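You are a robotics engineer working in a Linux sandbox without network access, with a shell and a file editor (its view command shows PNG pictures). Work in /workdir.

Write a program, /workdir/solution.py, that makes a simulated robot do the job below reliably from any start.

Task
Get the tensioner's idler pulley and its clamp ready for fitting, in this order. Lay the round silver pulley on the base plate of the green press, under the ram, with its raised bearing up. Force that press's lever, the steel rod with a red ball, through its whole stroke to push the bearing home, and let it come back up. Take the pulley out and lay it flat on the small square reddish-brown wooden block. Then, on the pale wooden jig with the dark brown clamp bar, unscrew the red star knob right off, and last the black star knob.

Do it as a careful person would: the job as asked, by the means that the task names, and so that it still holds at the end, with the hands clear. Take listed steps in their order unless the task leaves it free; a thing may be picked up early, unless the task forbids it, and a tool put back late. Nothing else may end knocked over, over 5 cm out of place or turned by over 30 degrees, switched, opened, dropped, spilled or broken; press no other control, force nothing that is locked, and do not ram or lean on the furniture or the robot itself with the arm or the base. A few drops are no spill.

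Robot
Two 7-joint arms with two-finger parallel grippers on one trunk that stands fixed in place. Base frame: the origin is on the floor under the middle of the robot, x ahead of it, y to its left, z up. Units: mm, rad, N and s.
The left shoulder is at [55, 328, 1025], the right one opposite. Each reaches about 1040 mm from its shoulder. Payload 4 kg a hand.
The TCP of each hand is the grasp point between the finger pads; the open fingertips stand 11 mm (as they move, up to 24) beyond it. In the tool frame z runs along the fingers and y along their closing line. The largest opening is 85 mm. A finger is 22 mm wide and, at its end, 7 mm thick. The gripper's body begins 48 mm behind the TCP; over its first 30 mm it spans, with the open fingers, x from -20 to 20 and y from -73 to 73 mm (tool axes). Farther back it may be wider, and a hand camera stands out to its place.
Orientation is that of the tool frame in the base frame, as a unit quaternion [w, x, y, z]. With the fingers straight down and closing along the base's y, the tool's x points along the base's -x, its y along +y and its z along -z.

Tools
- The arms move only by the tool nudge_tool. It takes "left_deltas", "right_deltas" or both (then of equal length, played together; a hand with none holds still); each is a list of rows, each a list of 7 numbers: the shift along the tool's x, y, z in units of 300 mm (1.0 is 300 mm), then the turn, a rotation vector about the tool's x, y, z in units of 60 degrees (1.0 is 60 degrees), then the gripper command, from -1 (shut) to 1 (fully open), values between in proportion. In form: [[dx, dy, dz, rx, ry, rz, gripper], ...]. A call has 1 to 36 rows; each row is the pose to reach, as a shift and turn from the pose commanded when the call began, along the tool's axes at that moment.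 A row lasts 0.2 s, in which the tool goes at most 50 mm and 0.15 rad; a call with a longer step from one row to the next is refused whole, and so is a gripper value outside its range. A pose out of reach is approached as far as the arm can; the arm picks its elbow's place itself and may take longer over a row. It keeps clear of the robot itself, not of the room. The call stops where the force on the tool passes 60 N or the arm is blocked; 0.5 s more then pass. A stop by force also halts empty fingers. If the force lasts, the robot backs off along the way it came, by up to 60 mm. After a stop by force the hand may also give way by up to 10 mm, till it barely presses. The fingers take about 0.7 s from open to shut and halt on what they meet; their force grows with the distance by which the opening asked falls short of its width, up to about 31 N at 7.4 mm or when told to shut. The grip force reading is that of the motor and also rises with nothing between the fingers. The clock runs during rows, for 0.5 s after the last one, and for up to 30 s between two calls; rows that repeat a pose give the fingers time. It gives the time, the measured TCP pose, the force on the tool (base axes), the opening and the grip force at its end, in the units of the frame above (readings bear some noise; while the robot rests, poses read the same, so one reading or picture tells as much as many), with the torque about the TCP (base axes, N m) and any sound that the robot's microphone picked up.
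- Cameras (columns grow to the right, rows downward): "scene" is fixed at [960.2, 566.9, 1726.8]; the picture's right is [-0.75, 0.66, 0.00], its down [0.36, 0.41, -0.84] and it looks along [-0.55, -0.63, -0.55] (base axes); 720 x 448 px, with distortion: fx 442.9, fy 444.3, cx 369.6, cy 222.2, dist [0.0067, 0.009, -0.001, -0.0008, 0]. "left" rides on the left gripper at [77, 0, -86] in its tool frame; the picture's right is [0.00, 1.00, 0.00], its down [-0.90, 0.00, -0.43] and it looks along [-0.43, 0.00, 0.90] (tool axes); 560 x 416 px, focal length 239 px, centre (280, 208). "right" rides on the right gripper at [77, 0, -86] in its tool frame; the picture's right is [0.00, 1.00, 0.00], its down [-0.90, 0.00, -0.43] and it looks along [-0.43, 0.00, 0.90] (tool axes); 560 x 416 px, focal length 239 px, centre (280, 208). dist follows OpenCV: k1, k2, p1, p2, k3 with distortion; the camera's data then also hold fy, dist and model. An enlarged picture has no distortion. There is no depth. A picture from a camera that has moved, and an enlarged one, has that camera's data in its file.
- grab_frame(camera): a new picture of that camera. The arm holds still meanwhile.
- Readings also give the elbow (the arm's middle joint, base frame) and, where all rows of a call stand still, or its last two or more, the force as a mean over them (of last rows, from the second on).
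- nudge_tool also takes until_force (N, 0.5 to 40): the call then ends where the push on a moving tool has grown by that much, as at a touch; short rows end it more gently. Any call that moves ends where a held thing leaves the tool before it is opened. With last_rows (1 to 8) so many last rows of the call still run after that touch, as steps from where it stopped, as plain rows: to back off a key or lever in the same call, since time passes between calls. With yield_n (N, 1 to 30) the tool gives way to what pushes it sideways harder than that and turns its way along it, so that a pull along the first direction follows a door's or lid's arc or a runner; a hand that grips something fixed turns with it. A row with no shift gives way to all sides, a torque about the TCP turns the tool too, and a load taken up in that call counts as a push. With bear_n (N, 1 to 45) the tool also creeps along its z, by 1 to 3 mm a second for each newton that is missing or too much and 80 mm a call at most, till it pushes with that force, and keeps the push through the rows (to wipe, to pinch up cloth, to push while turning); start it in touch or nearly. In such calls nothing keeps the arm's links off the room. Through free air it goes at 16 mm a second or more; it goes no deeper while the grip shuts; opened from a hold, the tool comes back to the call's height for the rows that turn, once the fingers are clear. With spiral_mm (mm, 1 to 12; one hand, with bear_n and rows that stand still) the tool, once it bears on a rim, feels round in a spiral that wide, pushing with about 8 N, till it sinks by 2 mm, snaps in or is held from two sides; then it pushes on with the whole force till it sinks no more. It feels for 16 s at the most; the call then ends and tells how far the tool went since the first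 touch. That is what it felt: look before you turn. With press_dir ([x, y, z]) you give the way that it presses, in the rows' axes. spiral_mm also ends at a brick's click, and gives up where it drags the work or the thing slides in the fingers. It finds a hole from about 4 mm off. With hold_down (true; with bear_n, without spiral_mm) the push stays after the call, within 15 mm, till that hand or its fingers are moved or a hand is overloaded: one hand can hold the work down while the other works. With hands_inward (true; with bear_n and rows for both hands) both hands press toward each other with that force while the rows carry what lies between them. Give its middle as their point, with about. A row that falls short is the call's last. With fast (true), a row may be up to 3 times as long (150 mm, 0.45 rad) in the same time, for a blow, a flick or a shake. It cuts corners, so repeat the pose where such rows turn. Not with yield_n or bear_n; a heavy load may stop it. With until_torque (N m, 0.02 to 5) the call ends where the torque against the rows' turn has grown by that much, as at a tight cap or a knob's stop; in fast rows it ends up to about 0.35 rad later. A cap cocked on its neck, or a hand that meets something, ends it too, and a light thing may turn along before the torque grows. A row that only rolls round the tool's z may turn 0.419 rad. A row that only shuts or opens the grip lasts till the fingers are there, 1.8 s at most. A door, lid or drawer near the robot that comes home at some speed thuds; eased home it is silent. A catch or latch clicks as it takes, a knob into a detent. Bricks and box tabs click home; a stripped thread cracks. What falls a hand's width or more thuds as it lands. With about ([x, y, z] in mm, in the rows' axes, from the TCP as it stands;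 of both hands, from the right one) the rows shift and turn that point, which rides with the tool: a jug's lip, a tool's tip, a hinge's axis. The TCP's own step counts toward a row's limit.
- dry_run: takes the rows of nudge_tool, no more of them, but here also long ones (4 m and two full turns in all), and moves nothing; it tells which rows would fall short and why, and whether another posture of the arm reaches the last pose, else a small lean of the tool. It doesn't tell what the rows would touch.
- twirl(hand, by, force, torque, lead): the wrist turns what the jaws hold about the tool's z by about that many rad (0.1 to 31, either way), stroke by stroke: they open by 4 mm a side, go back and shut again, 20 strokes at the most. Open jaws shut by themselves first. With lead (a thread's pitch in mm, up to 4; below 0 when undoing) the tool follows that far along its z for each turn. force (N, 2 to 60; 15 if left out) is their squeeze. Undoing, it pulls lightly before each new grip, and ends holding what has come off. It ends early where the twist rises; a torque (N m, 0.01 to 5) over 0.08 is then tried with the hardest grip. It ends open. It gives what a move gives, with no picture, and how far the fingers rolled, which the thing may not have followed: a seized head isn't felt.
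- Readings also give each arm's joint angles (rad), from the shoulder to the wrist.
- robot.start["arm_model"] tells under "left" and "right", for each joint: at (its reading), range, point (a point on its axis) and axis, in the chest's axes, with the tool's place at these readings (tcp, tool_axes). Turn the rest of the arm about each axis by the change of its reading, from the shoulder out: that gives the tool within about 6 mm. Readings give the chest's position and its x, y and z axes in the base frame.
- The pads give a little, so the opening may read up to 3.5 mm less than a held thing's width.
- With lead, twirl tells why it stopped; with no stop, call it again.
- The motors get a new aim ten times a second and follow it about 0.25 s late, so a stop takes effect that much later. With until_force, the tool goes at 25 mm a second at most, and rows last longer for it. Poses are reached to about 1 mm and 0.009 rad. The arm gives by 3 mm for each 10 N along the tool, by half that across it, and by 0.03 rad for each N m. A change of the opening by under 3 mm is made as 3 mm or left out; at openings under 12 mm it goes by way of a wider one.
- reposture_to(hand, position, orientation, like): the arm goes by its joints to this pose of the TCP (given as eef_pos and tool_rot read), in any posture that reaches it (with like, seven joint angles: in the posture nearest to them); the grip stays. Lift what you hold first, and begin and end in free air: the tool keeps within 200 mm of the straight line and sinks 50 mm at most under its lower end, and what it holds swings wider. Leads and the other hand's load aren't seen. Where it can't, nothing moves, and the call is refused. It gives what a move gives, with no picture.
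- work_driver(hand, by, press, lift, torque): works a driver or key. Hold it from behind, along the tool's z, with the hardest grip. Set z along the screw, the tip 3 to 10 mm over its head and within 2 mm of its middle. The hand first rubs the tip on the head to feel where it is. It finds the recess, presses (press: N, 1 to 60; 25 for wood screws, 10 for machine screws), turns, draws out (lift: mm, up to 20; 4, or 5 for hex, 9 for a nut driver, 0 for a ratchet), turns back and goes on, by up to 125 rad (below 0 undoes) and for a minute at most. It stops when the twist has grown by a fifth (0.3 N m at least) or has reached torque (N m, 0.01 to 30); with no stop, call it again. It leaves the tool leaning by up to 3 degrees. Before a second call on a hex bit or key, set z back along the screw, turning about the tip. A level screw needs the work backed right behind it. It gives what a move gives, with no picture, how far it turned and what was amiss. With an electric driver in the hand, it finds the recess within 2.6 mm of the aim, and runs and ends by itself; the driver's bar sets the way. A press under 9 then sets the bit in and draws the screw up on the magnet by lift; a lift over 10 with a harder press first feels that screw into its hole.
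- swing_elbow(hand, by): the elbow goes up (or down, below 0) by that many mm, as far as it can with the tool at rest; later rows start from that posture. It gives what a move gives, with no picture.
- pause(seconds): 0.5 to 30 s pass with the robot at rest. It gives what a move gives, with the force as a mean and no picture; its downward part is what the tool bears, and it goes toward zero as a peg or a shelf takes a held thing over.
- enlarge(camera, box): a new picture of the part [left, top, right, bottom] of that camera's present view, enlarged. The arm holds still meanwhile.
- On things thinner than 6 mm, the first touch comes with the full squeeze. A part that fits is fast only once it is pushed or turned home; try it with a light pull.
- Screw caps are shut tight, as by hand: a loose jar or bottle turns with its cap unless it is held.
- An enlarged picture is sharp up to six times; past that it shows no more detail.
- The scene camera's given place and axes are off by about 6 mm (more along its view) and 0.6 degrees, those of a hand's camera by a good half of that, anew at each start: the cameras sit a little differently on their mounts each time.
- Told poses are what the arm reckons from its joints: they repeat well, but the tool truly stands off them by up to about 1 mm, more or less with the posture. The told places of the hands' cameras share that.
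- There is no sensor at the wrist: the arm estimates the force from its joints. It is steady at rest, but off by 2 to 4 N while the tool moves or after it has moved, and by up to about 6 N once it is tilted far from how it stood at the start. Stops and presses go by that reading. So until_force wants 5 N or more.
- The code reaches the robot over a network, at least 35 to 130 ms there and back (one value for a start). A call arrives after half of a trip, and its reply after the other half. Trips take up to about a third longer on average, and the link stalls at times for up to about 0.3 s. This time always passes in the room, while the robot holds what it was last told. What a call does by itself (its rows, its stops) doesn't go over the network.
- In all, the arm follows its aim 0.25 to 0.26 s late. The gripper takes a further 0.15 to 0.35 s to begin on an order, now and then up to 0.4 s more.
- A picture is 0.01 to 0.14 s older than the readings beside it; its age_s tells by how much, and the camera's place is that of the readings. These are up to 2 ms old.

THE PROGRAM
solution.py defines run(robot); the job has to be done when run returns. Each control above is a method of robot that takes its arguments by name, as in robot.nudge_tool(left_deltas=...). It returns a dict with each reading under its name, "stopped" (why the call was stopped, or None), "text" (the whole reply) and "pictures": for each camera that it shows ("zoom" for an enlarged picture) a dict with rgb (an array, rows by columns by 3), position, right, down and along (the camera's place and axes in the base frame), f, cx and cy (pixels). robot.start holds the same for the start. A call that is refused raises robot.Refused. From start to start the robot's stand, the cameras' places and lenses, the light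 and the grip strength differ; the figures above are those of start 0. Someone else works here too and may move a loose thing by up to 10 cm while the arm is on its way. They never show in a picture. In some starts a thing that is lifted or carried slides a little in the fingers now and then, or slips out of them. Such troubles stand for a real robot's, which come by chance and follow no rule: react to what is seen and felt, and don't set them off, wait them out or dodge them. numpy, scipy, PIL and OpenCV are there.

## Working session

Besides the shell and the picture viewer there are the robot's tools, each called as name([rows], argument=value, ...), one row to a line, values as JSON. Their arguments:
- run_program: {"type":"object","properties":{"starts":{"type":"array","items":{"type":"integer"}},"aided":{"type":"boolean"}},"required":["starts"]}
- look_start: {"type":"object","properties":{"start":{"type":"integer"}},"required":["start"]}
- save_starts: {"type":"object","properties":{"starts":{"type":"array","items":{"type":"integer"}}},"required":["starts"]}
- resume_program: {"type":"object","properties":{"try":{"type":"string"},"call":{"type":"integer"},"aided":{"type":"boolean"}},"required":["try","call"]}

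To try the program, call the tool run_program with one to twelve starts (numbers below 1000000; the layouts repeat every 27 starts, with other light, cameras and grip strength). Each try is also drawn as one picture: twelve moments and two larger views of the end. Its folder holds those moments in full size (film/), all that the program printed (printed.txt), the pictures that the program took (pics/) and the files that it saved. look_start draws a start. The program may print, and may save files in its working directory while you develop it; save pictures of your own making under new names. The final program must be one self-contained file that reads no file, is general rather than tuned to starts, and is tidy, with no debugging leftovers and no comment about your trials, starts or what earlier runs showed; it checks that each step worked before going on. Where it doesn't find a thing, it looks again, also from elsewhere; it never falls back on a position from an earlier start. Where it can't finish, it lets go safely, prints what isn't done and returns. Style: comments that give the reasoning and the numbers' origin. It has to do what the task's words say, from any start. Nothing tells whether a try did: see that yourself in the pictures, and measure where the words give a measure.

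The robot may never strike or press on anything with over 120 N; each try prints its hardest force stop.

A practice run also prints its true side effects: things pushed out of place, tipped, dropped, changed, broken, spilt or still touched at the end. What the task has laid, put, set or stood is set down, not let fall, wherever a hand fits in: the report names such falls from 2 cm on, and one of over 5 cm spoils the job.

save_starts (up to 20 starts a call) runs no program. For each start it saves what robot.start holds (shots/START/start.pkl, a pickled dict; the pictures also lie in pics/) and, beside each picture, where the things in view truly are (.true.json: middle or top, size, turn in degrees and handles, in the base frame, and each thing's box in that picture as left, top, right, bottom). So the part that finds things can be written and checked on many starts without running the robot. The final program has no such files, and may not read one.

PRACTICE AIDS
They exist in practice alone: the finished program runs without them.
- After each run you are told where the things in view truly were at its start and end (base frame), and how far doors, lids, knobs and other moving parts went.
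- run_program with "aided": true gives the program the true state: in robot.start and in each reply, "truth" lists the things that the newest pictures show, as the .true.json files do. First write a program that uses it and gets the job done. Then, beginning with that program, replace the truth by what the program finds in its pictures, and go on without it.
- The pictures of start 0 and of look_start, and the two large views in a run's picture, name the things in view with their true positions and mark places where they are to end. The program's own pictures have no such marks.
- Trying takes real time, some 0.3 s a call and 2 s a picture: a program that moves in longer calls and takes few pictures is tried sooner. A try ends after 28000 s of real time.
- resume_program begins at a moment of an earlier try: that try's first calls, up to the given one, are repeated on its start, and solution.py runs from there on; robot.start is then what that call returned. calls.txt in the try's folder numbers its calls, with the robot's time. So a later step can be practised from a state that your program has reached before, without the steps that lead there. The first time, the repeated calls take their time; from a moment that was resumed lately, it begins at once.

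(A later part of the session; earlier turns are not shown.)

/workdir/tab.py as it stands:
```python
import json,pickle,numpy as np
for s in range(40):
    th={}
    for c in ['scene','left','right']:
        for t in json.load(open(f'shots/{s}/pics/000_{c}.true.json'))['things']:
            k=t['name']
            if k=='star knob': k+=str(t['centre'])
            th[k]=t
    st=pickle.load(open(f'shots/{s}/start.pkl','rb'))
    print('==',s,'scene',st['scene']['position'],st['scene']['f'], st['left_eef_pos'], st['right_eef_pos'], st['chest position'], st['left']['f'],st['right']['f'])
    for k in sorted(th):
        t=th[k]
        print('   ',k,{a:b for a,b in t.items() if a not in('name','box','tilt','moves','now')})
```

```bash
cd /workdir; sed -i "s/st\['scene'\]/st['pictures']['scene']/g; s/st\['left'\]/st['pictures']['left']/g; s/st\['right'\]/st['pictures']['right']/g" tab.py; python3 tab.py > tab.txt; grep == tab.txt | cut -c1-200; for n in "idler pulley" "anvil" "press lever" "cherry" "clamping jig"; do echo $n; grep "$n" tab.txt | head -30| cut -c1-200; done
```

```text
== 0 scene [ 960.2  566.9 1726.8] 442.9 [373.4, 335.2, 1129.4] [373.4, -335.3, 1128.9] [0.1, -0.0, 1024.8] 239.0 239.0
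== 1 scene [ 648.6  598.7 1882.1] 424.0 [373.7, 335.6, 1129.5] [374.4, -335.6, 1129.4] [0.2, -0.1, 1024.9] 239.0 239.0
== 2 scene [ 940.1  618.6 1683.2] 419.6 [373.6, 335.9, 1129.5] [373.8, -335.3, 1129.1] [0.0, 0.0, 1024.7] 239.0 239.0
== 3 scene [ 749.6 1211.1 2315.3] 607.3 [373.6, 335.5, 1129.7] [373.6, -335.1, 1129.3] [-0.1, 0.1, 1024.9] 239.0 239.0
== 4 scene [1004.9  769.9 2044.4] 607.3 [373.6, 335.6, 1129.4] [374.4, -335.5, 1129.8] [-0.0, 0.0, 1024.6] 239.0 239.0
== 5 scene [ 737.   534.5 1909.2] 463.9 [373.7, 335.4, 1129.5] [373.9, -335.6, 1129.4] [0.3, -0.1, 1024.7] 239.0 239.0
== 6 scene [ 715.7  488.2 1947.1] 533.4 [373.0, 335.1, 1129.4] [374.0, -335.2, 1129.2] [-0.0, 0.0, 1024.9] 239.0 239.0
== 7 scene [1190.1 1100.6 2229.2] 607.3 [373.6, 335.1, 1129.5] [373.6, -335.6, 1129.4] [-0.0, -0.0, 1024.9] 239.0 239.0
== 8 scene [ 737.2  463.2 1955. ] 547.1 [373.5, 335.2, 1129.2] [373.5, -334.8, 1129.1] [-0.2, -0.1, 1024.8] 239.0 239.0
== 9 scene [1228.9  762.7 1866.5] 607.3 [373.5, 335.5, 1129.5] [373.9, -335.3, 1129.5] [0.1, -0.0, 1024.8] 239.0 239.0
== 10 scene [1047.1  895.9 1882.8] 607.3 [374.5, 335.2, 1129.5] [373.6, -335.4, 1129.4] [0.0, 0.1, 1024.8] 239.0 239.0
== 11 scene [1213.3  524.6 2093.9] 607.3 [373.5, 335.2, 1129.5] [373.9, -335.2, 1129.4] [-0.1, 0.0, 1024.9] 239.0 239.0
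== 12 scene [ 853.6 1275.7 2182.3] 607.3 [373.4, 336.0, 1130.1] [374.2, -334.7, 1129.6] [-0.1, -0.1, 1024.7] 239.0 239.0
== 13 scene [ 950.9  422.4 1869.4] 454.7 [374.0, 335.0, 1129.6] [373.9, -335.0, 1129.3] [0.1, -0.0, 1024.8] 239.0 239.0
== 14 scene [ 740.5  955.1 1990.8] 599.6 [373.9, 335.4, 1129.4] [374.0, -335.5, 1129.6] [-0.1, -0.3, 1025.0] 239.0 239.0
== 15 scene [ 685.4  730.2 1707.5] 390.7 [373.7, 335.9, 1129.6] [373.3, -336.0, 1129.4] [-0.1, 0.1, 1024.7] 239.0 239.0
== 16 scene [ 805.2  970.2 1943.1] 598.7 [373.9, 335.2, 1129.7] [373.6, -335.2, 1129.4] [0.2, 0.1, 1024.7] 239.0 239.0
== 17 scene [ 596.7  963.9 2016.4] 583.8 [373.4, 335.8, 1129.4] [374.3, -335.0, 1129.4] [-0.1, -0.0, 1024.7] 239.0 239.0
== 18 scene [ 530.4  755.4 1711.8] 379.1 [372.6, 335.5, 1129.3] [373.9, -335.6, 1129.5] [0.1, 0.1, 1024.9] 239.0 239.0
== 19 scene [ 952.3  654.3 2186.8] 607.3 [374.0, 335.6, 1129.9] [373.3, -335.1, 1129.0] [-0.0, -0.1, 1024.6] 239.0 239.0
== 20 scene [1009.7 1235.6 2181.8] 607.3 [373.1, 335.9, 1129.6] [374.2, -335.3, 1129.2] [0.1, -0.0, 1024.7] 239.0 239.0
== 21 scene [1020.5  619.9 2172.7] 607.3 [373.9, 335.1, 1129.6] [373.5, -335.3, 1129.4] [0.1, 0.0, 1024.8] 239.0 239.0
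== 22 scene [ 715.4  699.3 1740.3] 406.5 [373.5, 335.5, 1129.4] [373.6, -335.0, 1129.1] [0.1, 0.3, 1024.9] 239.0 239.0
== 23 scene [ 679.4 1282.8 2247. ] 607.3 [373.6, 335.5, 1129.5] [373.8, -335.1, 1129.2] [-0.1, -0.2, 1024.9] 239.0 239.0
== 24 scene [ 536.8  749.7 1720.8] 395.8 [373.6, 335.3, 1129.5] [373.8, -335.8, 1128.8] [0.0, 0.0, 1024.8] 239.0 239.0
== 25 scene [ 812.   676.4 1714.5] 408.4 [373.7, 335.5, 1129.7] [374.0, -335.3, 1129.5] [0.1, -0.1, 1024.7] 239.0 239.0
== 26 scene [ 714.4 -504.4 1940.8] 560.5 [373.8, 336.0, 1129.9] [374.2, -334.9, 1129.5] [-0.1, -0.0, 1024.8] 239.0 239.0
== 27 scene [1258.8  712.6 1885.8] 607.3 [373.3, 335.6, 1129.6] [373.6, -335.5, 1129.5] [0.2, -0.2, 1024.8] 239.0 239.0
== 28 scene [ 941.9  781.5 2075.9] 607.3 [373.8, 335.8, 1129.1] [373.9, -335.3, 1129.6] [0.0, 0.0, 1024.9] 239.0 239.0
== 29 scene [ 763.7 1036.5 1860.3] 574.0 [373.6, 335.7, 1129.5] [374.0, -335.3, 1129.4] [0.1, 0.0, 1024.7] 239.0 239.0
== 30 scene [ 751.2  700.2 1716.4] 416.5 [373.9, 335.4, 1129.6] [373.6, -335.5, 1129.2] [0.1, 0.0, 1024.6] 239.0 239.0
== 31 scene [ 898.5  555.5 1774.7] 496.4 [373.2, 335.5, 1129.1] [373.6, -335.2, 1129.2] [-0.1, 0.1, 1024.8] 239.0 239.0
== 32 scene [ 882.8  464.3 1887.8] 473.7 [373.5, 335.0, 1129.5] [373.8, -335.4, 1129.2] [0.2, 0.0, 1024.8] 239.0 239.0
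== 33 scene [ 747.8  692.8 1721.8] 453.7 [373.6, 335.4, 1129.3] [373.1, -335.5, 1129.3] [-0.1, 0.0, 1024.7] 239.0 239.0
== 34 scene [ 811.3 1000.  1896. ] 587.9 [373.3, 335.2, 1129.5] [374.0, -335.6, 1129.4] [-0.0, -0.1, 1024.8] 239.0 239.0
== 35 scene [ 900.2  627.2 1683.5] 471.3 [373.7, 334.6, 1129.2] [373.7, -335.0, 1129.5] [0.2, 0.0, 1024.9] 239.0 239.0
== 36 scene [ 482.4 1237.7 2322.5] 607.3 [373.8, 336.4, 1129.6] [373.7, -335.1, 1129.3] [0.0, -0.1, 1024.9] 239.0 239.0
== 37 scene [ 672.9  674.3 1792.1] 409.3 [373.9, 335.4, 1129.5] [373.7, -335.4, 1129.5] [-0.0, 0.2, 1024.6] 239.0 239.0
== 38 scene [ 971.5  398.1 1869.3] 449.0 [373.3, 335.3, 1129.2] [373.7, -335.2, 1129.4] [-0.1, -0.1, 1024.8] 239.0 239.0
== 39 scene [ 883.7 1358.2 2067.3] 607.3 [372.7, 334.8, 1129.1] [373.5, -335.6, 1129.5] [0.1, 0.0, 1024.8] 239.0 239.0
idler pulley
    idler pulley {'centre': [570.0, -75.0, 911.0], 'size': [80.0, 80.0, 22.0], 'yaw': 0.0, 'foot_top_z': [900.0, 922.0]}
    idler pulley {'centre': [520.0, -175.0, 911.0], 'size': [80.0, 80.0, 22.0], 'yaw': 0.0, 'foot_top_z': [900.0, 922.0]}
    idler pulley {'centre': [570.0, -25.0, 911.0], 'size': [80.0, 80.0, 22.0], 'yaw': 0.0, 'foot_top_z': [900.0, 922.0]}
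    idler pulley {'centre': [570.0, -75.0, 911.0], 'size': [80.0, 80.0, 22.0], 'yaw': 0.0, 'foot_top_z': [900.0, 922.0]}
    idler pulley {'centre': [520.0, -175.0, 911.0], 'size': [80.0, 80.0, 22.0], 'yaw': 0.0, 'foot_top_z': [900.0, 922.0]}
    idler pulley {'centre': [570.0, -25.0, 911.0], 'size': [80.0, 80.0, 22.0], 'yaw': 0.0, 'foot_top_z': [900.0, 922.0]}
    idler pulley {'centre': [520.0, -175.0, 911.0], 'size': [80.0, 80.0, 22.0], 'yaw': 0.0, 'foot_top_z': [900.0, 922.0]}
    idler pulley {'centre': [570.0, -25.0, 911.0], 'size': [80.0, 80.0, 22.0], 'yaw': 0.0, 'foot_top_z': [900.0, 922.0]}
    idler pulley {'centre': [520.0, -175.0, 911.0], 'size': [80.0, 80.0, 22.0], 'yaw': 0.0, 'foot_top_z': [900.0, 922.0]}
    idler pulley {'centre': [570.0, -25.0, 911.0], 'size': [80.0, 80.0, 22.0], 'yaw': 0.0, 'foot_top_z': [900.0, 922.0]}
    idler pulley {'centre': [570.0, -25.0, 911.0], 'size': [80.0, 80.0, 22.0], 'yaw': 0.0, 'foot_top_z': [900.0, 922.0]}
    idler pulley {'centre': [570.0, -25.0, 911.0], 'size': [80.0, 80.0, 22.0], 'yaw': 0.0, 'foot_top_z': [900.0, 922.0]}
    idler pulley {'centre': [570.0, -25.0, 911.0], 'size': [80.0, 80.0, 22.0], 'yaw': 0.0, 'foot_top_z': [900.0, 922.0]}
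    idler pulley {'centre': [570.0, -25.0, 911.0], 'size': [80.0, 80.0, 22.0], 'yaw': 0.0, 'foot_top_z': [900.0, 922.0]}
    idler pulley {'centre': [570.0, -25.0, 911.0], 'size': [80.0, 80.0, 22.0], 'yaw': 0.0, 'foot_top_z': [900.0, 922.0]}
    idler pulley {'centre': [570.0, -25.0, 911.0], 'size': [80.0, 80.0, 22.0], 'yaw': 0.0, 'foot_top_z': [900.0, 922.0]}
    idler pulley {'centre': [570.0, -25.0, 911.0], 'size': [80.0, 80.0, 22.0], 'yaw': 0.0, 'foot_top_z': [900.0, 922.0]}
    idler pulley {'centre': [570.0, -25.0, 911.0], 'size': [80.0, 80.0, 22.0], 'yaw': 0.0, 'foot_top_z': [900.0, 922.0]}
    idler pulley {'centre': [570.0, -25.0, 911.0], 'size': [80.0, 80.0, 22.0], 'yaw': 0.0, 'foot_top_z': [900.0, 922.0]}
    idler pulley {'centre': [570.0, -25.0, 911.0], 'size': [80.0, 80.0, 22.0], 'yaw': 0.0, 'foot_top_z': [900.0, 922.0]}
    idler pulley {'centre': [570.0, -25.0, 911.0], 'size': [80.0, 80.0, 22.0], 'yaw': 0.0, 'foot_top_z': [900.0, 922.0]}
    idler pulley {'centre': [570.0, -25.0, 911.0], 'size': [80.0, 80.0, 22.0], 'yaw': 0.0, 'foot_top_z': [900.0, 922.0]}
    idler pulley {'centre': [570.0, -25.0, 911.0], 'size': [80.0, 80.0, 22.0], 'yaw': 0.0, 'foot_top_z': [900.0, 922.0]}
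    idler pulley {'centre': [570.0, -25.0, 911.0], 'size': [80.0, 80.0, 22.0], 'yaw': 0.0, 'foot_top_z': [900.0, 922.0]}
    idler pulley {'centre': [620.0, -75.0, 911.0], 'size': [80.0, 80.0, 22.0], 'yaw': 0.0, 'foot_top_z': [900.0, 922.0]}
    idler pulley {'centre': [570.0, -25.0, 911.0], 'size': [80.0, 80.0, 22.0], 'yaw': 0.0, 'foot_top_z': [900.0, 922.0]}
    idler pulley {'centre': [570.0, -25.0, 911.0], 'size': [80.0, 80.0, 22.0], 'yaw': 0.0, 'foot_top_z': [900.0, 922.0]}
    idler pulley {'centre': [570.0, -75.0, 911.0], 'size': [80.0, 80.0, 22.0], 'yaw': 0.0, 'foot_top_z': [900.0, 922.0]}
    idler pulley {'centre': [520.0, -175.0, 911.0], 'size': [80.0, 80.0, 22.0], 'yaw': 0.0, 'foot_top_z': [900.0, 922.0]}
    idler pulley {'centre': [570.0, -25.0, 911.0], 'size': [80.0, 80.0, 22.0], 'yaw': 0.0, 'foot_top_z': [900.0, 922.0]}
anvil
    arbor press anvil {'top': [730.0, -60.0, 940.0], 'size': [100.0, 100.0], 'yaw': 180.0}
    arbor press anvil {'top': [680.0, -160.0, 940.0], 'size': [100.0, 100.0], 'yaw': 180.0}
    arbor press anvil {'top': [730.0, -10.0, 940.0], 'size': [100.0, 100.0], 'yaw': 180.0}
    arbor press anvil {'top': [730.0, -60.0, 940.0], 'size': [100.0, 100.0], 'yaw': 180.0}
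    arbor press anvil {'top': [680.0, -160.0, 940.0], 'size': [100.0, 100.0], 'yaw': 180.0}
    arbor press anvil {'top': [730.0, -10.0, 940.0], 'size': [100.0, 100.0], 'yaw': 180.0}
    arbor press anvil {'top': [680.0, -160.0, 940.0], 'size': [100.0, 100.0], 'yaw': 180.0}
    arbor press anvil {'top': [730.0, -10.0, 940.0], 'size': [100.0, 100.0], 'yaw': 180.0}
    arbor press anvil {'top': [680.0, -160.0, 940.0], 'size': [100.0, 100.0], 'yaw': 180.0}
    arbor press anvil {'top': [730.0, -10.0, 940.0], 'size': [100.0, 100.0], 'yaw': 180.0}
    arbor press anvil {'top': [730.0, -10.0, 940.0], 'size': [100.0, 100.0], 'yaw': 180.0}
    arbor press anvil {'top': [730.0, -10.0, 940.0], 'size': [100.0, 100.0], 'yaw': 180.0}
    arbor press anvil {'top': [730.0, -10.0, 940.0], 'size': [100.0, 100.0], 'yaw': 180.0}
    arbor press anvil {'top': [730.0, -10.0, 940.0], 'size': [100.0, 100.0], 'yaw': 180.0}
    arbor press anvil {'top': [730.0, -10.0, 940.0], 'size': [100.0, 100.0], 'yaw': 180.0}
    arbor press anvil {'top': [730.0, -10.0, 940.0], 'size': [100.0, 100.0], 'yaw': 180.0}
    arbor press anvil {'top': [730.0, -10.0, 940.0], 'size': [100.0, 100.0], 'yaw': 180.0}
    arbor press anvil {'top': [730.0, -10.0, 940.0], 'size': [100.0, 100.0], 'yaw': 180.0}
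    arbor press anvil {'top': [730.0, -10.0, 940.0], 'size': [100.0, 100.0], 'yaw': 180.0}
    arbor press anvil {'top': [730.0, -10.0, 940.0], 'size': [100.0, 100.0], 'yaw': 180.0}
    arbor press anvil {'top': [730.0, -10.0, 940.0], 'size': [100.0, 100.0], 'yaw': 180.0}
    arbor press anvil {'top': [730.0, -10.0, 940.0], 'size': [100.0, 100.0], 'yaw': 180.0}
    arbor press anvil {'top': [730.0, -10.0, 940.0], 'size': [100.0, 100.0], 'yaw': 180.0}
    arbor press anvil {'top': [730.0, -10.0, 940.0], 'size': [100.0, 100.0], 'yaw': 180.0}
    arbor press anvil {'top': [780.0, -60.0, 940.0], 'size': [100.0, 100.0], 'yaw': 180.0}
    arbor press anvil {'top': [730.0, -10.0, 940.0], 'size': [100.0, 100.0], 'yaw': 180.0}
    arbor press anvil {'top': [730.0, -60.0, 940.0], 'size': [100.0, 100.0], 'yaw': 180.0}
    arbor press anvil {'top': [680.0, -160.0, 940.0], 'size': [100.0, 100.0], 'yaw': 180.0}
    arbor press anvil {'top': [730.0, -10.0, 940.0], 'size': [100.0, 100.0], 'yaw': 180.0}
    arbor press anvil {'top': [730.0, -60.0, 940.0], 'size': [100.0, 100.0], 'yaw': 180.0}
press lever
    arbor press lever {'centre': [680.0, -129.0, 1191.0], 'handles': [[680.0, -167.0, 1313.0]], 'axis': [-1.0, 0.0, 0.0], 'pivot': [680.0, -95.0, 1085.0], 'shut_open': [0.0, 115.0]}
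    arbor press lever {'centre': [630.0, -229.0, 1191.0], 'handles': [[630.0, -267.0, 1313.0]], 'axis': [-1.0, 0.0, 0.0], 'pivot': [630.0, -195.0, 1085.0], 'shut_open': [0.0, 115.0]}
    arbor press lever {'centre': [680.0, -79.0, 1191.0], 'handles': [[680.0, -117.0, 1313.0]], 'axis': [-1.0, 0.0, 0.0], 'pivot': [680.0, -45.0, 1085.0], 'shut_open': [0.0, 115.0]}
    arbor press lever {'centre': [680.0, -129.0, 1191.0], 'handles': [[680.0, -167.0, 1313.0]], 'axis': [-1.0, 0.0, 0.0], 'pivot': [680.0, -95.0, 1085.0], 'shut_open': [0.0, 115.0]}
    arbor press lever {'centre': [630.0, -229.0, 1191.0], 'handles': [[630.0, -267.0, 1313.0]], 'axis': [-1.0, 0.0, 0.0], 'pivot': [630.0, -195.0, 1085.0], 'shut_open': [0.0, 115.0]}
    arbor press lever {'centre': [680.0, -79.0, 1191.0], 'handles': [[680.0, -117.0, 1313.0]], 'axis': [-1.0, 0.0, 0.0], 'pivot': [680.0, -45.0, 1085.0], 'shut_open': [0.0, 115.0]}
    arbor press lever {'centre': [630.0, -229.0, 1191.0], 'handles': [[630.0, -267.0, 1313.0]], 'axis': [-1.0, 0.0, 0.0], 'pivot': [630.0, -195.0, 1085.0], 'shut_open': [0.0, 115.0]}
    arbor press lever {'centre': [680.0, -79.0, 1191.0], 'handles': [[680.0, -117.0, 1313.0]], 'axis': [-1.0, 0.0, 0.0], 'pivot': [680.0, -45.0, 1085.0], 'shut_open': [0.0, 115.0]}
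    arbor press lever {'centre': [630.0, -229.0, 1191.0], 'handles': [[630.0, -267.0, 1313.0]], 'axis': [-1.0, 0.0, 0.0], 'pivot': [630.0, -195.0, 1085.0], 'shut_open': [0.0, 115.0]}
    arbor press lever {'centre': [680.0, -79.0, 1191.0], 'handles': [[680.0, -117.0, 1313.0]], 'axis': [-1.0, 0.0, 0.0], 'pivot': [680.0, -45.0, 1085.0], 'shut_open': [0.0, 115.0]}
    arbor press lever {'centre': [680.0, -79.0, 1191.0], 'handles': [[680.0, -117.0, 1313.0]], 'axis': [-1.0, 0.0, 0.0], 'pivot': [680.0, -45.0, 1085.0], 'shut_open': [0.0, 115.0]}
    arbor press lever {'centre': [680.0, -79.0, 1191.0], 'handles': [[680.0, -117.0, 1313.0]], 'axis': [-1.0, 0.0, 0.0], 'pivot': [680.0, -45.0, 1085.0], 'shut_open': [0.0, 115.0]}
    arbor press lever {'centre': [680.0, -79.0, 1191.0], 'handles': [[680.0, -117.0, 1313.0]], 'axis': [-1.0, 0.0, 0.0], 'pivot': [680.0, -45.0, 1085.0], 'shut_open': [0.0, 115.0]}
    arbor press lever {'centre': [680.0, -79.0, 1191.0], 'handles': [[680.0, -117.0, 1313.0]], 'axis': [-1.0, 0.0, 0.0], 'pivot': [680.0, -45.0, 1085.0], 'shut_open': [0.0, 115.0]}
    arbor press lever {'centre': [680.0, -79.0, 1191.0], 'handles': [[680.0, -117.0, 1313.0]], 'axis': [-1.0, 0.0, 0.0], 'pivot': [680.0, -45.0, 1085.0], 'shut_open': [0.0, 115.0]}
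    arbor press lever {'centre': [680.0, -79.0, 1191.0], 'handles': [[680.0, -117.0, 1313.0]], 'axis': [-1.0, 0.0, 0.0], 'pivot': [680.0, -45.0, 1085.0], 'shut_open': [0.0, 115.0]}
    arbor press lever {'centre': [680.0, -79.0, 1191.0], 'handles': [[680.0, -117.0, 1313.0]], 'axis': [-1.0, 0.0, 0.0], 'pivot': [680.0, -45.0, 1085.0], 'shut_open': [0.0, 115.0]}
    arbor press lever {'centre': [680.0, -79.0, 1191.0], 'handles': [[680.0, -117.0, 1313.0]], 'axis': [-1.0, 0.0, 0.0], 'pivot': [680.0, -45.0, 1085.0], 'shut_open': [0.0, 115.0]}
    arbor press lever {'centre': [680.0, -79.0, 1191.0], 'handles': [[680.0, -117.0, 1313.0]], 'axis': [-1.0, 0.0, 0.0], 'pivot': [680.0, -45.0, 1085.0], 'shut_open': [0.0, 115.0]}
    arbor press lever {'centre': [680.0, -79.0, 1191.0], 'handles': [[680.0, -117.0, 1313.0]], 'axis': [-1.0, 0.0, 0.0], 'pivot': [680.0, -45.0, 1085.0], 'shut_open': [0.0, 115.0]}
    arbor press lever {'centre': [680.0, -79.0, 1191.0], 'handles': [[680.0, -117.0, 1313.0]], 'axis': [-1.0, 0.0, 0.0], 'pivot': [680.0, -45.0, 1085.0], 'shut_open': [0.0, 115.0]}
    arbor press lever {'centre': [680.0, -79.0, 1191.0], 'handles': [[680.0, -117.0, 1313.0]], 'axis': [-1.0, 0.0, 0.0], 'pivot': [680.0, -45.0, 1085.0], 'shut_open': [0.0, 115.0]}
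    arbor press lever {'centre': [680.0, -79.0, 1191.0], 'handles': [[680.0, -117.0, 1313.0]], 'axis': [-1.0, 0.0, 0.0], 'pivot': [680.0, -45.0, 1085.0], 'shut_open': [0.0, 115.0]}
    arbor press lever {'centre': [680.0, -79.0, 1191.0], 'handles': [[680.0, -117.0, 1313.0]], 'axis': [-1.0, 0.0, 0.0], 'pivot': [680.0, -45.0, 1085.0], 'shut_open': [0.0, 115.0]}
    arbor press lever {'centre': [730.0, -129.0, 1191.0], 'handles': [[730.0, -167.0, 1313.0]], 'axis': [-1.0, 0.0, 0.0], 'pivot': [730.0, -95.0, 1085.0], 'shut_open': [0.0, 115.0]}
    arbor press lever {'centre': [680.0, -79.0, 1191.0], 'handles': [[680.0, -117.0, 1313.0]], 'axis': [-1.0, 0.0, 0.0], 'pivot': [680.0, -45.0, 1085.0], 'shut_open': [0.0, 115.0]}
    arbor press lever {'centre': [680.0, -79.0, 1191.0], 'handles': [[680.0, -117.0, 1313.0]], 'axis': [-1.0, 0.0, 0.0], 'pivot': [680.0, -45.0, 1085.0], 'shut_open': [0.0, 115.0]}
    arbor press lever {'centre': [680.0, -129.0, 1191.0], 'handles': [[680.0, -167.0, 1313.0]], 'axis': [-1.0, 0.0, 0.0], 'pivot': [680.0, -95.0, 1085.0], 'shut_open': [0.0, 115.0]}
    arbor press lever {'centre': [630.0, -229.0, 1191.0], 'handles': [[630.0, -267.0, 1313.0]], 'axis': [-1.0, 0.0, 0.0], 'pivot': [630.0, -195.0, 1085.0], 'shut_open': [0.0, 115.0]}
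    arbor press lever {'centre': [680.0, -79.0, 1191.0], 'handles': [[680.0, -117.0, 1313.0]], 'axis': [-1.0, 0.0, 0.0], 'pivot': [680.0, -45.0, 1085.0], 'shut_open': [0.0, 115.0]}
cherry
    cherry foot block {'centre': [590.0, 60.0, 912.0], 'size': [70.0, 70.0, 25.0], 'yaw': 0.0, 'foot_top_z': [900.0, 925.0]}
    cherry foot block {'centre': [540.0, -40.0, 912.0], 'size': [70.0, 70.0, 25.0], 'yaw': 0.0, 'foot_top_z': [900.0, 925.0]}
    cherry foot block {'centre': [590.0, 110.0, 912.0], 'size': [70.0, 70.0, 25.0], 'yaw': 0.0, 'foot_top_z': [900.0, 925.0]}
    cherry foot block {'centre': [590.0, 60.0, 912.0], 'size': [70.0, 70.0, 25.0], 'yaw': 0.0, 'foot_top_z': [900.0, 925.0]}
    cherry foot block {'centre': [540.0, -40.0, 912.0], 'size': [70.0, 70.0, 25.0], 'yaw': 0.0, 'foot_top_z': [900.0, 925.0]}
    cherry foot block {'centre': [590.0, 110.0, 912.0], 'size': [70.0, 70.0, 25.0], 'yaw': 0.0, 'foot_top_z': [900.0, 925.0]}
    cherry foot block {'centre': [540.0, -40.0, 912.0], 'size': [70.0, 70.0, 25.0], 'yaw': 0.0, 'foot_top_z': [900.0, 925.0]}
    cherry foot block {'centre': [590.0, 110.0, 912.0], 'size': [70.0, 70.0, 25.0], 'yaw': 0.0, 'foot_top_z': [900.0, 925.0]}
    cherry foot block {'centre': [540.0, -40.0, 912.0], 'size': [70.0, 70.0, 25.0], 'yaw': 0.0, 'foot_top_z': [900.0, 925.0]}
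    cherry foot block {'centre': [590.0, 110.0, 912.0], 'size': [70.0, 70.0, 25.0], 'yaw': 0.0, 'foot_top_z': [900.0, 925.0]}
    cherry foot block {'centre': [590.0, 110.0, 912.0], 'size': [70.0, 70.0, 25.0], 'yaw': 0.0, 'foot_top_z': [900.0, 925.0]}
    cherry foot block {'centre': [590.0, 110.0, 912.0], 'size': [70.0, 70.0, 25.0], 'yaw': 0.0, 'foot_top_z': [900.0, 925.0]}
    cherry foot block {'centre': [590.0, 110.0, 912.0], 'size': [70.0, 70.0, 25.0], 'yaw': 0.0, 'foot_top_z': [900.0, 925.0]}
    cherry foot block {'centre': [590.0, 110.0, 912.0], 'size': [70.0, 70.0, 25.0], 'yaw': 0.0, 'foot_top_z': [900.0, 925.0]}
    cherry foot block {'centre': [590.0, 110.0, 912.0], 'size': [70.0, 70.0, 25.0], 'yaw': 0.0, 'foot_top_z': [900.0, 925.0]}
    cherry foot block {'centre': [590.0, 110.0, 912.0], 'size': [70.0, 70.0, 25.0], 'yaw': 0.0, 'foot_top_z': [900.0, 925.0]}
    cherry foot block {'centre': [590.0, 110.0, 912.0], 'size': [70.0, 70.0, 25.0], 'yaw': 0.0, 'foot_top_z': [900.0, 925.0]}
    cherry foot block {'centre': [590.0, 110.0, 912.0], 'size': [70.0, 70.0, 25.0], 'yaw': 0.0, 'foot_top_z': [900.0, 925.0]}
    cherry foot block {'centre': [590.0, 110.0, 912.0], 'size': [70.0, 70.0, 25.0], 'yaw': 0.0, 'foot_top_z': [900.0, 925.0]}
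    cherry foot block {'centre': [590.0, 110.0, 912.0], 'size': [70.0, 70.0, 25.0], 'yaw': 0.0, 'foot_top_z': [900.0, 925.0]}
    cherry foot block {'centre': [590.0, 110.0, 912.0], 'size': [70.0, 70.0, 25.0], 'yaw': 0.0, 'foot_top_z': [900.0, 925.0]}
    cherry foot block {'centre': [590.0, 110.0, 912.0], 'size': [70.0, 70.0, 25.0], 'yaw': 0.0, 'foot_top_z': [900.0, 925.0]}
    cherry foot block {'centre': [590.0, 110.0, 912.0], 'size': [70.0, 70.0, 25.0], 'yaw': 0.0, 'foot_top_z': [900.0, 925.0]}
    cherry foot block {'centre': [590.0, 110.0, 912.0], 'size': [70.0, 70.0, 25.0], 'yaw': 0.0, 'foot_top_z': [900.0, 925.0]}
    cherry foot block {'centre': [640.0, 60.0, 912.0], 'size': [70.0, 70.0, 25.0], 'yaw': 0.0, 'foot_top_z': [900.0, 925.0]}
    cherry foot block {'centre': [590.0, 110.0, 912.0], 'size': [70.0, 70.0, 25.0], 'yaw': 0.0, 'foot_top_z': [900.0, 925.0]}
    cherry foot block {'centre': [590.0, 110.0, 912.0], 'size': [70.0, 70.0, 25.0], 'yaw': 0.0, 'foot_top_z': [900.0, 925.0]}
    cherry foot block {'centre': [590.0, 60.0, 912.0], 'size': [70.0, 70.0, 25.0], 'yaw': 0.0, 'foot_top_z': [900.0, 925.0]}
    cherry foot block {'centre': [540.0, -40.0, 912.0], 'size': [70.0, 70.0, 25.0], 'yaw': 0.0, 'foot_top_z': [900.0, 925.0]}
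    cherry foot block {'centre': [590.0, 110.0, 912.0], 'size': [70.0, 70.0, 25.0], 'yaw': 0.0, 'foot_top_z': [900.0, 925.0]}
clamping jig
    clamping jig {'centre': [420.0, 160.0, 920.0], 'size': [160.0, 80.0, 40.0], 'yaw': 90.0, 'foot_top_z': [900.0, 940.0]}
    clamping jig {'centre': [370.0, 60.0, 920.0], 'size': [160.0, 80.0, 40.0], 'yaw': 90.0, 'foot_top_z': [900.0, 940.0]}
    clamping jig {'centre': [420.0, 210.0, 920.0], 'size': [160.0, 80.0, 40.0], 'yaw': 90.0, 'foot_top_z': [900.0, 940.0]}
    clamping jig {'centre': [420.0, 160.0, 920.0], 'size': [160.0, 80.0, 40.0], 'yaw': 90.0, 'foot_top_z': [900.0, 940.0]}
    clamping jig {'centre': [370.0, 60.0, 920.0], 'size': [160.0, 80.0, 40.0], 'yaw': 90.0, 'foot_top_z': [900.0, 940.0]}
    clamping jig {'centre': [420.0, 210.0, 920.0], 'size': [160.0, 80.0, 40.0], 'yaw': 90.0, 'foot_top_z': [900.0, 940.0]}
    clamping jig {'centre': [370.0, 60.0, 920.0], 'size': [160.0, 80.0, 40.0], 'yaw': 90.0, 'foot_top_z': [900.0, 940.0]}
    clamping jig {'centre': [420.0, 210.0, 920.0], 'size': [160.0, 80.0, 40.0], 'yaw': 90.0, 'foot_top_z': [900.0, 940.0]}
    clamping jig {'centre': [370.0, 60.0, 920.0], 'size': [160.0, 80.0, 40.0], 'yaw': 90.0, 'foot_top_z': [900.0, 940.0]}
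    clamping jig {'centre': [420.0, 210.0, 920.0], 'size': [160.0, 80.0, 40.0], 'yaw': 90.0, 'foot_top_z': [900.0, 940.0]}
    clamping jig {'centre': [420.0, 210.0, 920.0], 'size': [160.0, 80.0, 40.0], 'yaw': 90.0, 'foot_top_z': [900.0, 940.0]}
    clamping jig {'centre': [420.0, 210.0, 920.0], 'size': [160.0, 80.0, 40.0], 'yaw': 90.0, 'foot_top_z': [900.0, 940.0]}
    clamping jig {'centre': [420.0, 210.0, 920.0], 'size': [160.0, 80.0, 40.0], 'yaw': 90.0, 'foot_top_z': [900.0, 940.0]}
    clamping jig {'centre': [420.0, 210.0, 920.0], 'size': [160.0, 80.0, 40.0], 'yaw': 90.0, 'foot_top_z': [900.0, 940.0]}
    clamping jig {'centre': [420.0, 210.0, 920.0], 'size': [160.0, 80.0, 40.0], 'yaw': 90.0, 'foot_top_z': [900.0, 940.0]}
    clamping jig {'centre': [420.0, 210.0, 920.0], 'size': [160.0, 80.0, 40.0], 'yaw': 90.0, 'foot_top_z': [900.0, 940.0]}
    clamping jig {'centre': [420.0, 210.0, 920.0], 'size': [160.0, 80.0, 40.0], 'yaw': 90.0, 'foot_top_z': [900.0, 940.0]}
    clamping jig {'centre': [420.0, 210.0, 920.0], 'size': [160.0, 80.0, 40.0], 'yaw': 90.0, 'foot_top_z': [900.0, 940.0]}
    clamping jig {'centre': [420.0, 210.0, 920.0], 'size': [160.0, 80.0, 40.0], 'yaw': 90.0, 'foot_top_z': [900.0, 940.0]}
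    clamping jig {'centre': [420.0, 210.0, 920.0], 'size': [160.0, 80.0, 40.0], 'yaw': 90.0, 'foot_top_z': [900.0, 940.0]}
    clamping jig {'centre': [420.0, 210.0, 920.0], 'size': [160.0, 80.0, 40.0], 'yaw': 90.0, 'foot_top_z': [900.0, 940.0]}
    clamping jig {'centre': [420.0, 210.0, 920.0], 'size': [160.0, 80.0, 40.0], 'yaw': 90.0, 'foot_top_z': [900.0, 940.0]}
    clamping jig {'centre': [420.0, 210.0, 920.0], 'size': [160.0, 80.0, 40.0], 'yaw': 90.0, 'foot_top_z': [900.0, 940.0]}
    clamping jig {'centre': [420.0, 210.0, 920.0], 'size': [160.0, 80.0, 40.0], 'yaw': 90.0, 'foot_top_z': [900.0, 940.0]}
    clamping jig {'centre': [470.0, 160.0, 920.0], 'size': [160.0, 80.0, 40.0], 'yaw': 90.0, 'foot_top_z': [900.0, 940.0]}
    clamping jig {'centre': [420.0, 210.0, 920.0], 'size': [160.0, 80.0, 40.0], 'yaw': 90.0, 'foot_top_z': [900.0, 940.0]}
    clamping jig {'centre': [420.0, 210.0, 920.0], 'size': [160.0, 80.0, 40.0], 'yaw': 90.0, 'foot_top_z': [900.0, 940.0]}
    clamping jig {'centre': [420.0, 160.0, 920.0], 'size': [160.0, 80.0, 40.0], 'yaw': 90.0, 'foot_top_z': [900.0, 940.0]}
    clamping jig {'centre': [370.0, 60.0, 920.0], 'size': [160.0, 80.0, 40.0], 'yaw': 90.0, 'foot_top_z': [900.0, 940.0]}
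    clamping jig {'centre': [420.0, 210.0, 920.0], 'size': [160.0, 80.0, 40.0], 'yaw': 90.0, 'foot_top_z': [900.0, 940.0]}
```

View /workdir/pics/m0.png

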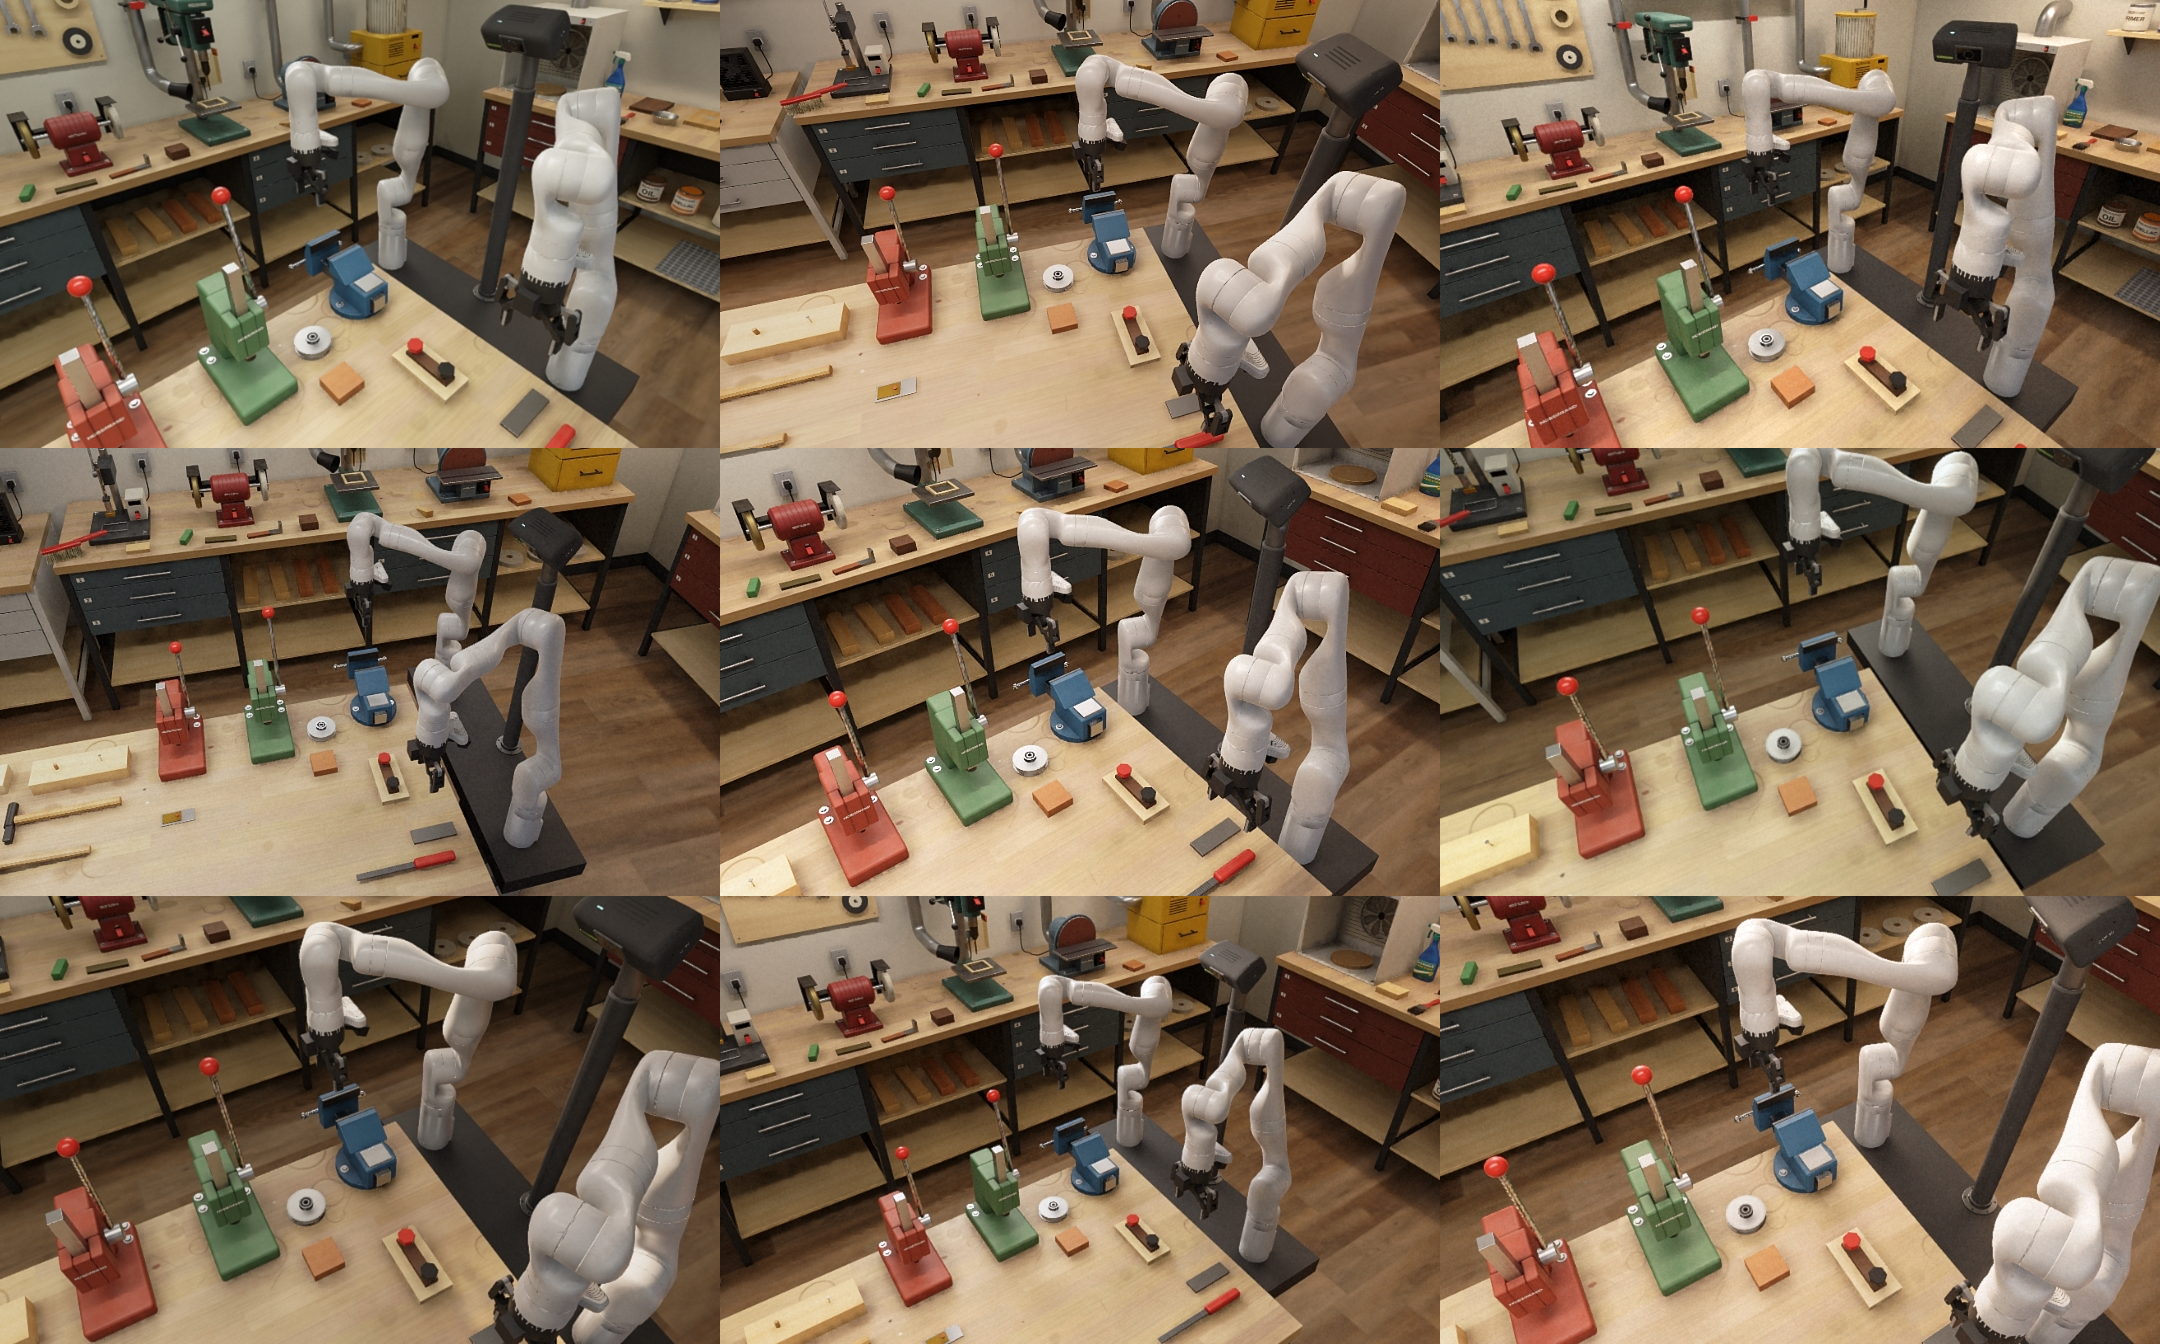

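```bash
cd /workdir; cat > tab2.py <<'E'
import json,pickle,numpy as np,collections
D=collections.defaultdict(list)
names=set()
for s in range(40):
    th={}
    for c in ['scene','left','right']:
        for t in json.load(open(f'shots/{s}/pics/000_{c}.true.json'))['things']:
            k=t['name']; p=t.get('centre',t.get('top'))
            th[(k,tuple(p))]=t
    a=[np.array(p) for (k,p) in th if k=='arbor press anvil'][0]
    for (k,p),t in th.items():
        D[(k,tuple((np.array(p)-a).tolist()),t.get('yaw'),str(t.get('size')))].append(s)
    D[('ANVIL',tuple(a.tolist()))].append(s)
for k in sorted(D,key=str): print(k,len(D[k]),D[k][:6])
E
python3 tab2.py | cut -c1-170
```

```text
Traceback (most recent call last):
  File "/workdir/tab2.py", line 10, in <module>
    a=[np.array(p) for (k,p) in th if k=='arbor press anvil'][0]
      ~~~~~~~~~~~~~~~~~~~~~~~~~~~~~~~~~~~~~~~~~~~~~~~~~~~~~~~^^^
IndexError: list index out of range
```

```bash
cd /workdir; python3 -c "
from PIL import Image
import json
im=Image.new('RGB',(1800,1000))
for i,s in enumerate([0,6,8,26,15,18]):
    a=Image.open(f'shots/{s}/pics/000_scene.png')
    T={t['name']:t for t in json.load(open(f'shots/{s}/pics/000_scene.true.json'))['things']}
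    b=T['arbor press lever']['box']
    cx=(b[0]+b[2])//2; cy=b[3]-10
    im.paste(a.crop((cx-110,cy-120,cx+160,cy+105)).resize((600,500),Image.LANCZOS),((i%3)*600,(i//3)*500))
im.save('pics/z.png')
"
```

```text
(no output)
```

View /workdir/pics/z.png

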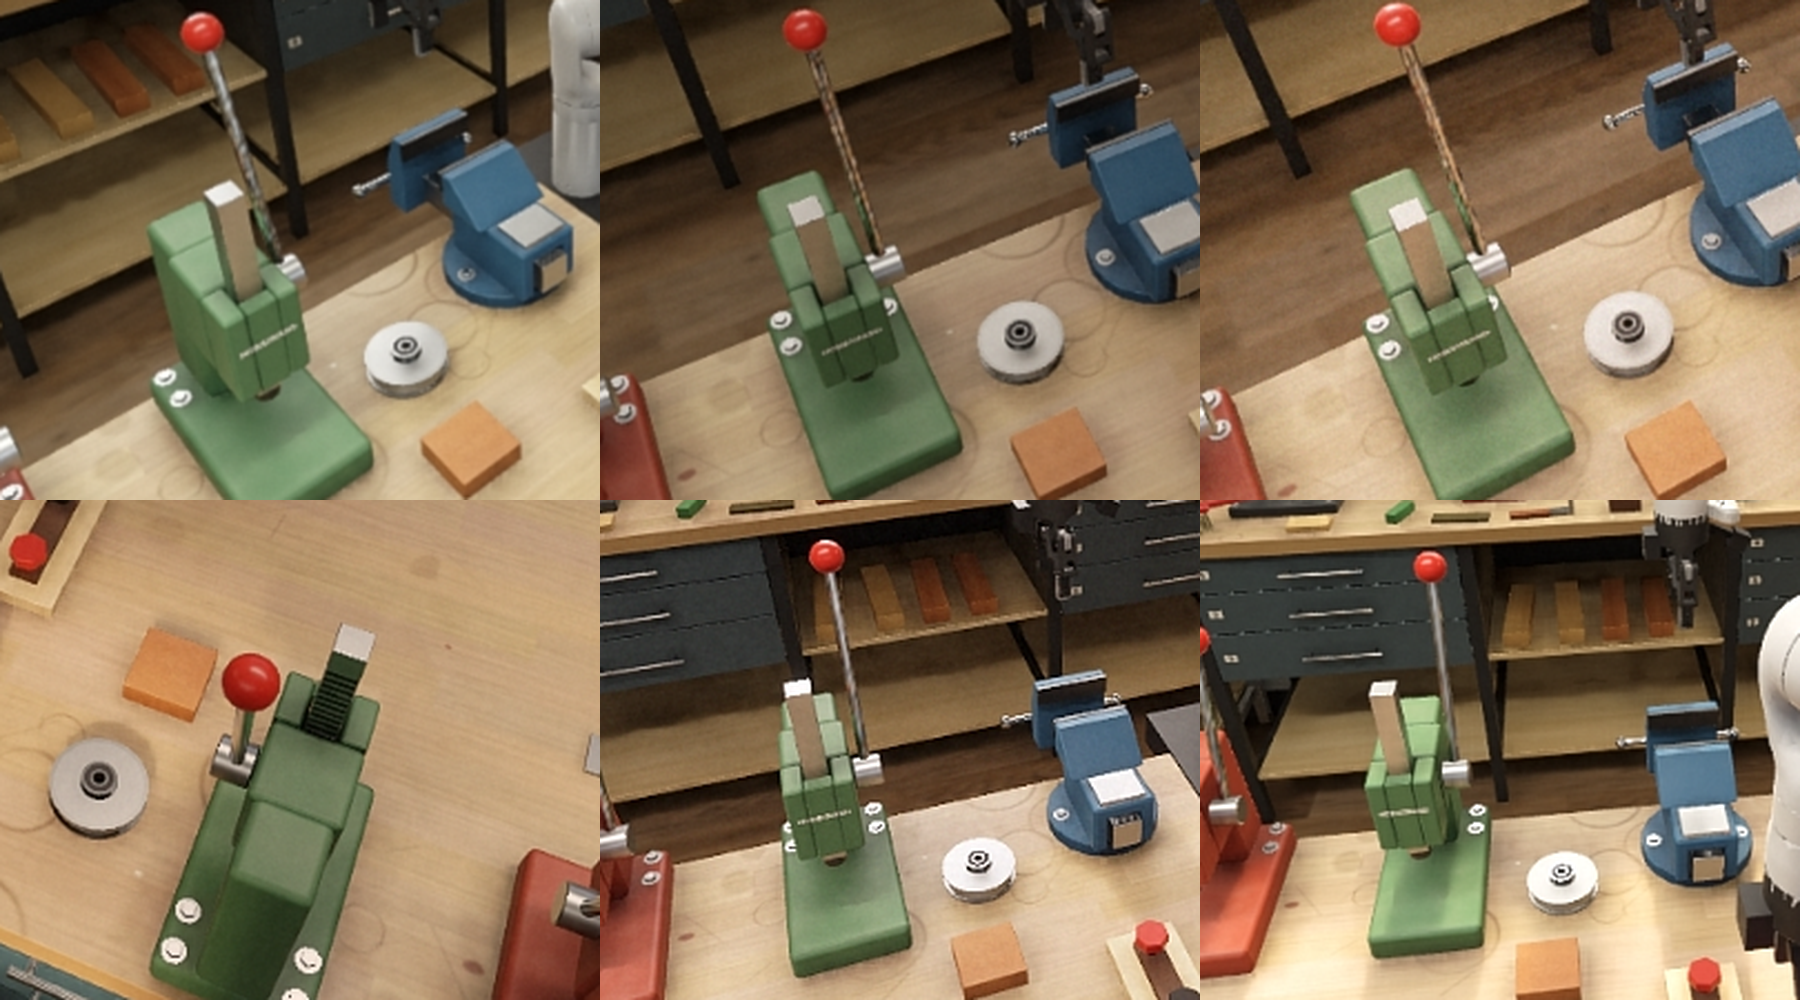

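```bash
cd /workdir; sed -i "s/a=\[np.array(p) for (k,p) in th if k=='arbor press anvil'\]\[0\]/a=[np.array(p) for (k,p) in th if k=='clamping jig'][0]/" tab2.py; python3 tab2.py | cut -c1-170
```

```text
('ANVIL', (370.0, 60.0, 920.0)) 8 [1, 4, 6, 8, 28, 31]
('ANVIL', (420.0, 160.0, 920.0)) 4 [0, 3, 27, 30]
('ANVIL', (420.0, 210.0, 920.0)) 27 [2, 5, 7, 9, 10, 11]
('ANVIL', (470.0, 160.0, 920.0)) 1 [24]
('arbor press anvil', (310.0, -220.0, 20.0), 180.0, '[100.0, 100.0]') 39 [0, 1, 2, 3, 4, 5]
('arbor press lever', (260.0, -289.0, 271.0), None, 'None') 40 [0, 1, 2, 3, 4, 5]
('arbor press ram', (310.0, -220.0, 197.0), None, 'None') 8 [1, 4, 6, 8, 28, 31]
('cherry foot block', (170.0, -100.0, -8.0), 0.0, '[70.0, 70.0, 25.0]') 40 [0, 1, 2, 3, 4, 5]
('clamping jig', (0.0, 0.0, 0.0), 90.0, '[160.0, 80.0, 40.0]') 40 [0, 1, 2, 3, 4, 5]
('idler pulley', (150.0, -235.0, -9.0), 0.0, '[80.0, 80.0, 22.0]') 40 [0, 1, 2, 3, 4, 5]
('jig clamp bar', (0.0, 0.0, 3.0), 90.0, '[120.0, 30.0, 10.0]') 40 [0, 1, 2, 3, 4, 5]
('mill file', (30.0, 280.0, -9.0), 0.0, '[260.0, 26.0, 22.0]') 40 [0, 1, 2, 3, 4, 5]
('pulley bearing', (150.0, -235.0, 6.0), None, 'None') 40 [0, 1, 2, 3, 4, 5]
('star knob', (0.0, -44.0, 21.0), 90.0, '[36.0, 37.0, 26.0]') 40 [0, 1, 2, 3, 4, 5]
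('star knob', (0.0, 46.0, 21.0), 90.0, '[36.0, 37.0, 26.0]') 40 [0, 1, 2, 3, 4, 5]
('steel flat bar', (-70.0, 200.0, -16.0), 0.0, '[120.0, 40.0, 8.0]') 40 [0, 1, 2, 3, 4, 5]
('vise handle', (-30.0, -466.0, 30.0), None, 'None') 40 [0, 1, 2, 3, 4, 5]
('vise jaw', (-30.0, -371.0, 43.0), None, 'None') 40 [0, 1, 2, 3, 4, 5]
```

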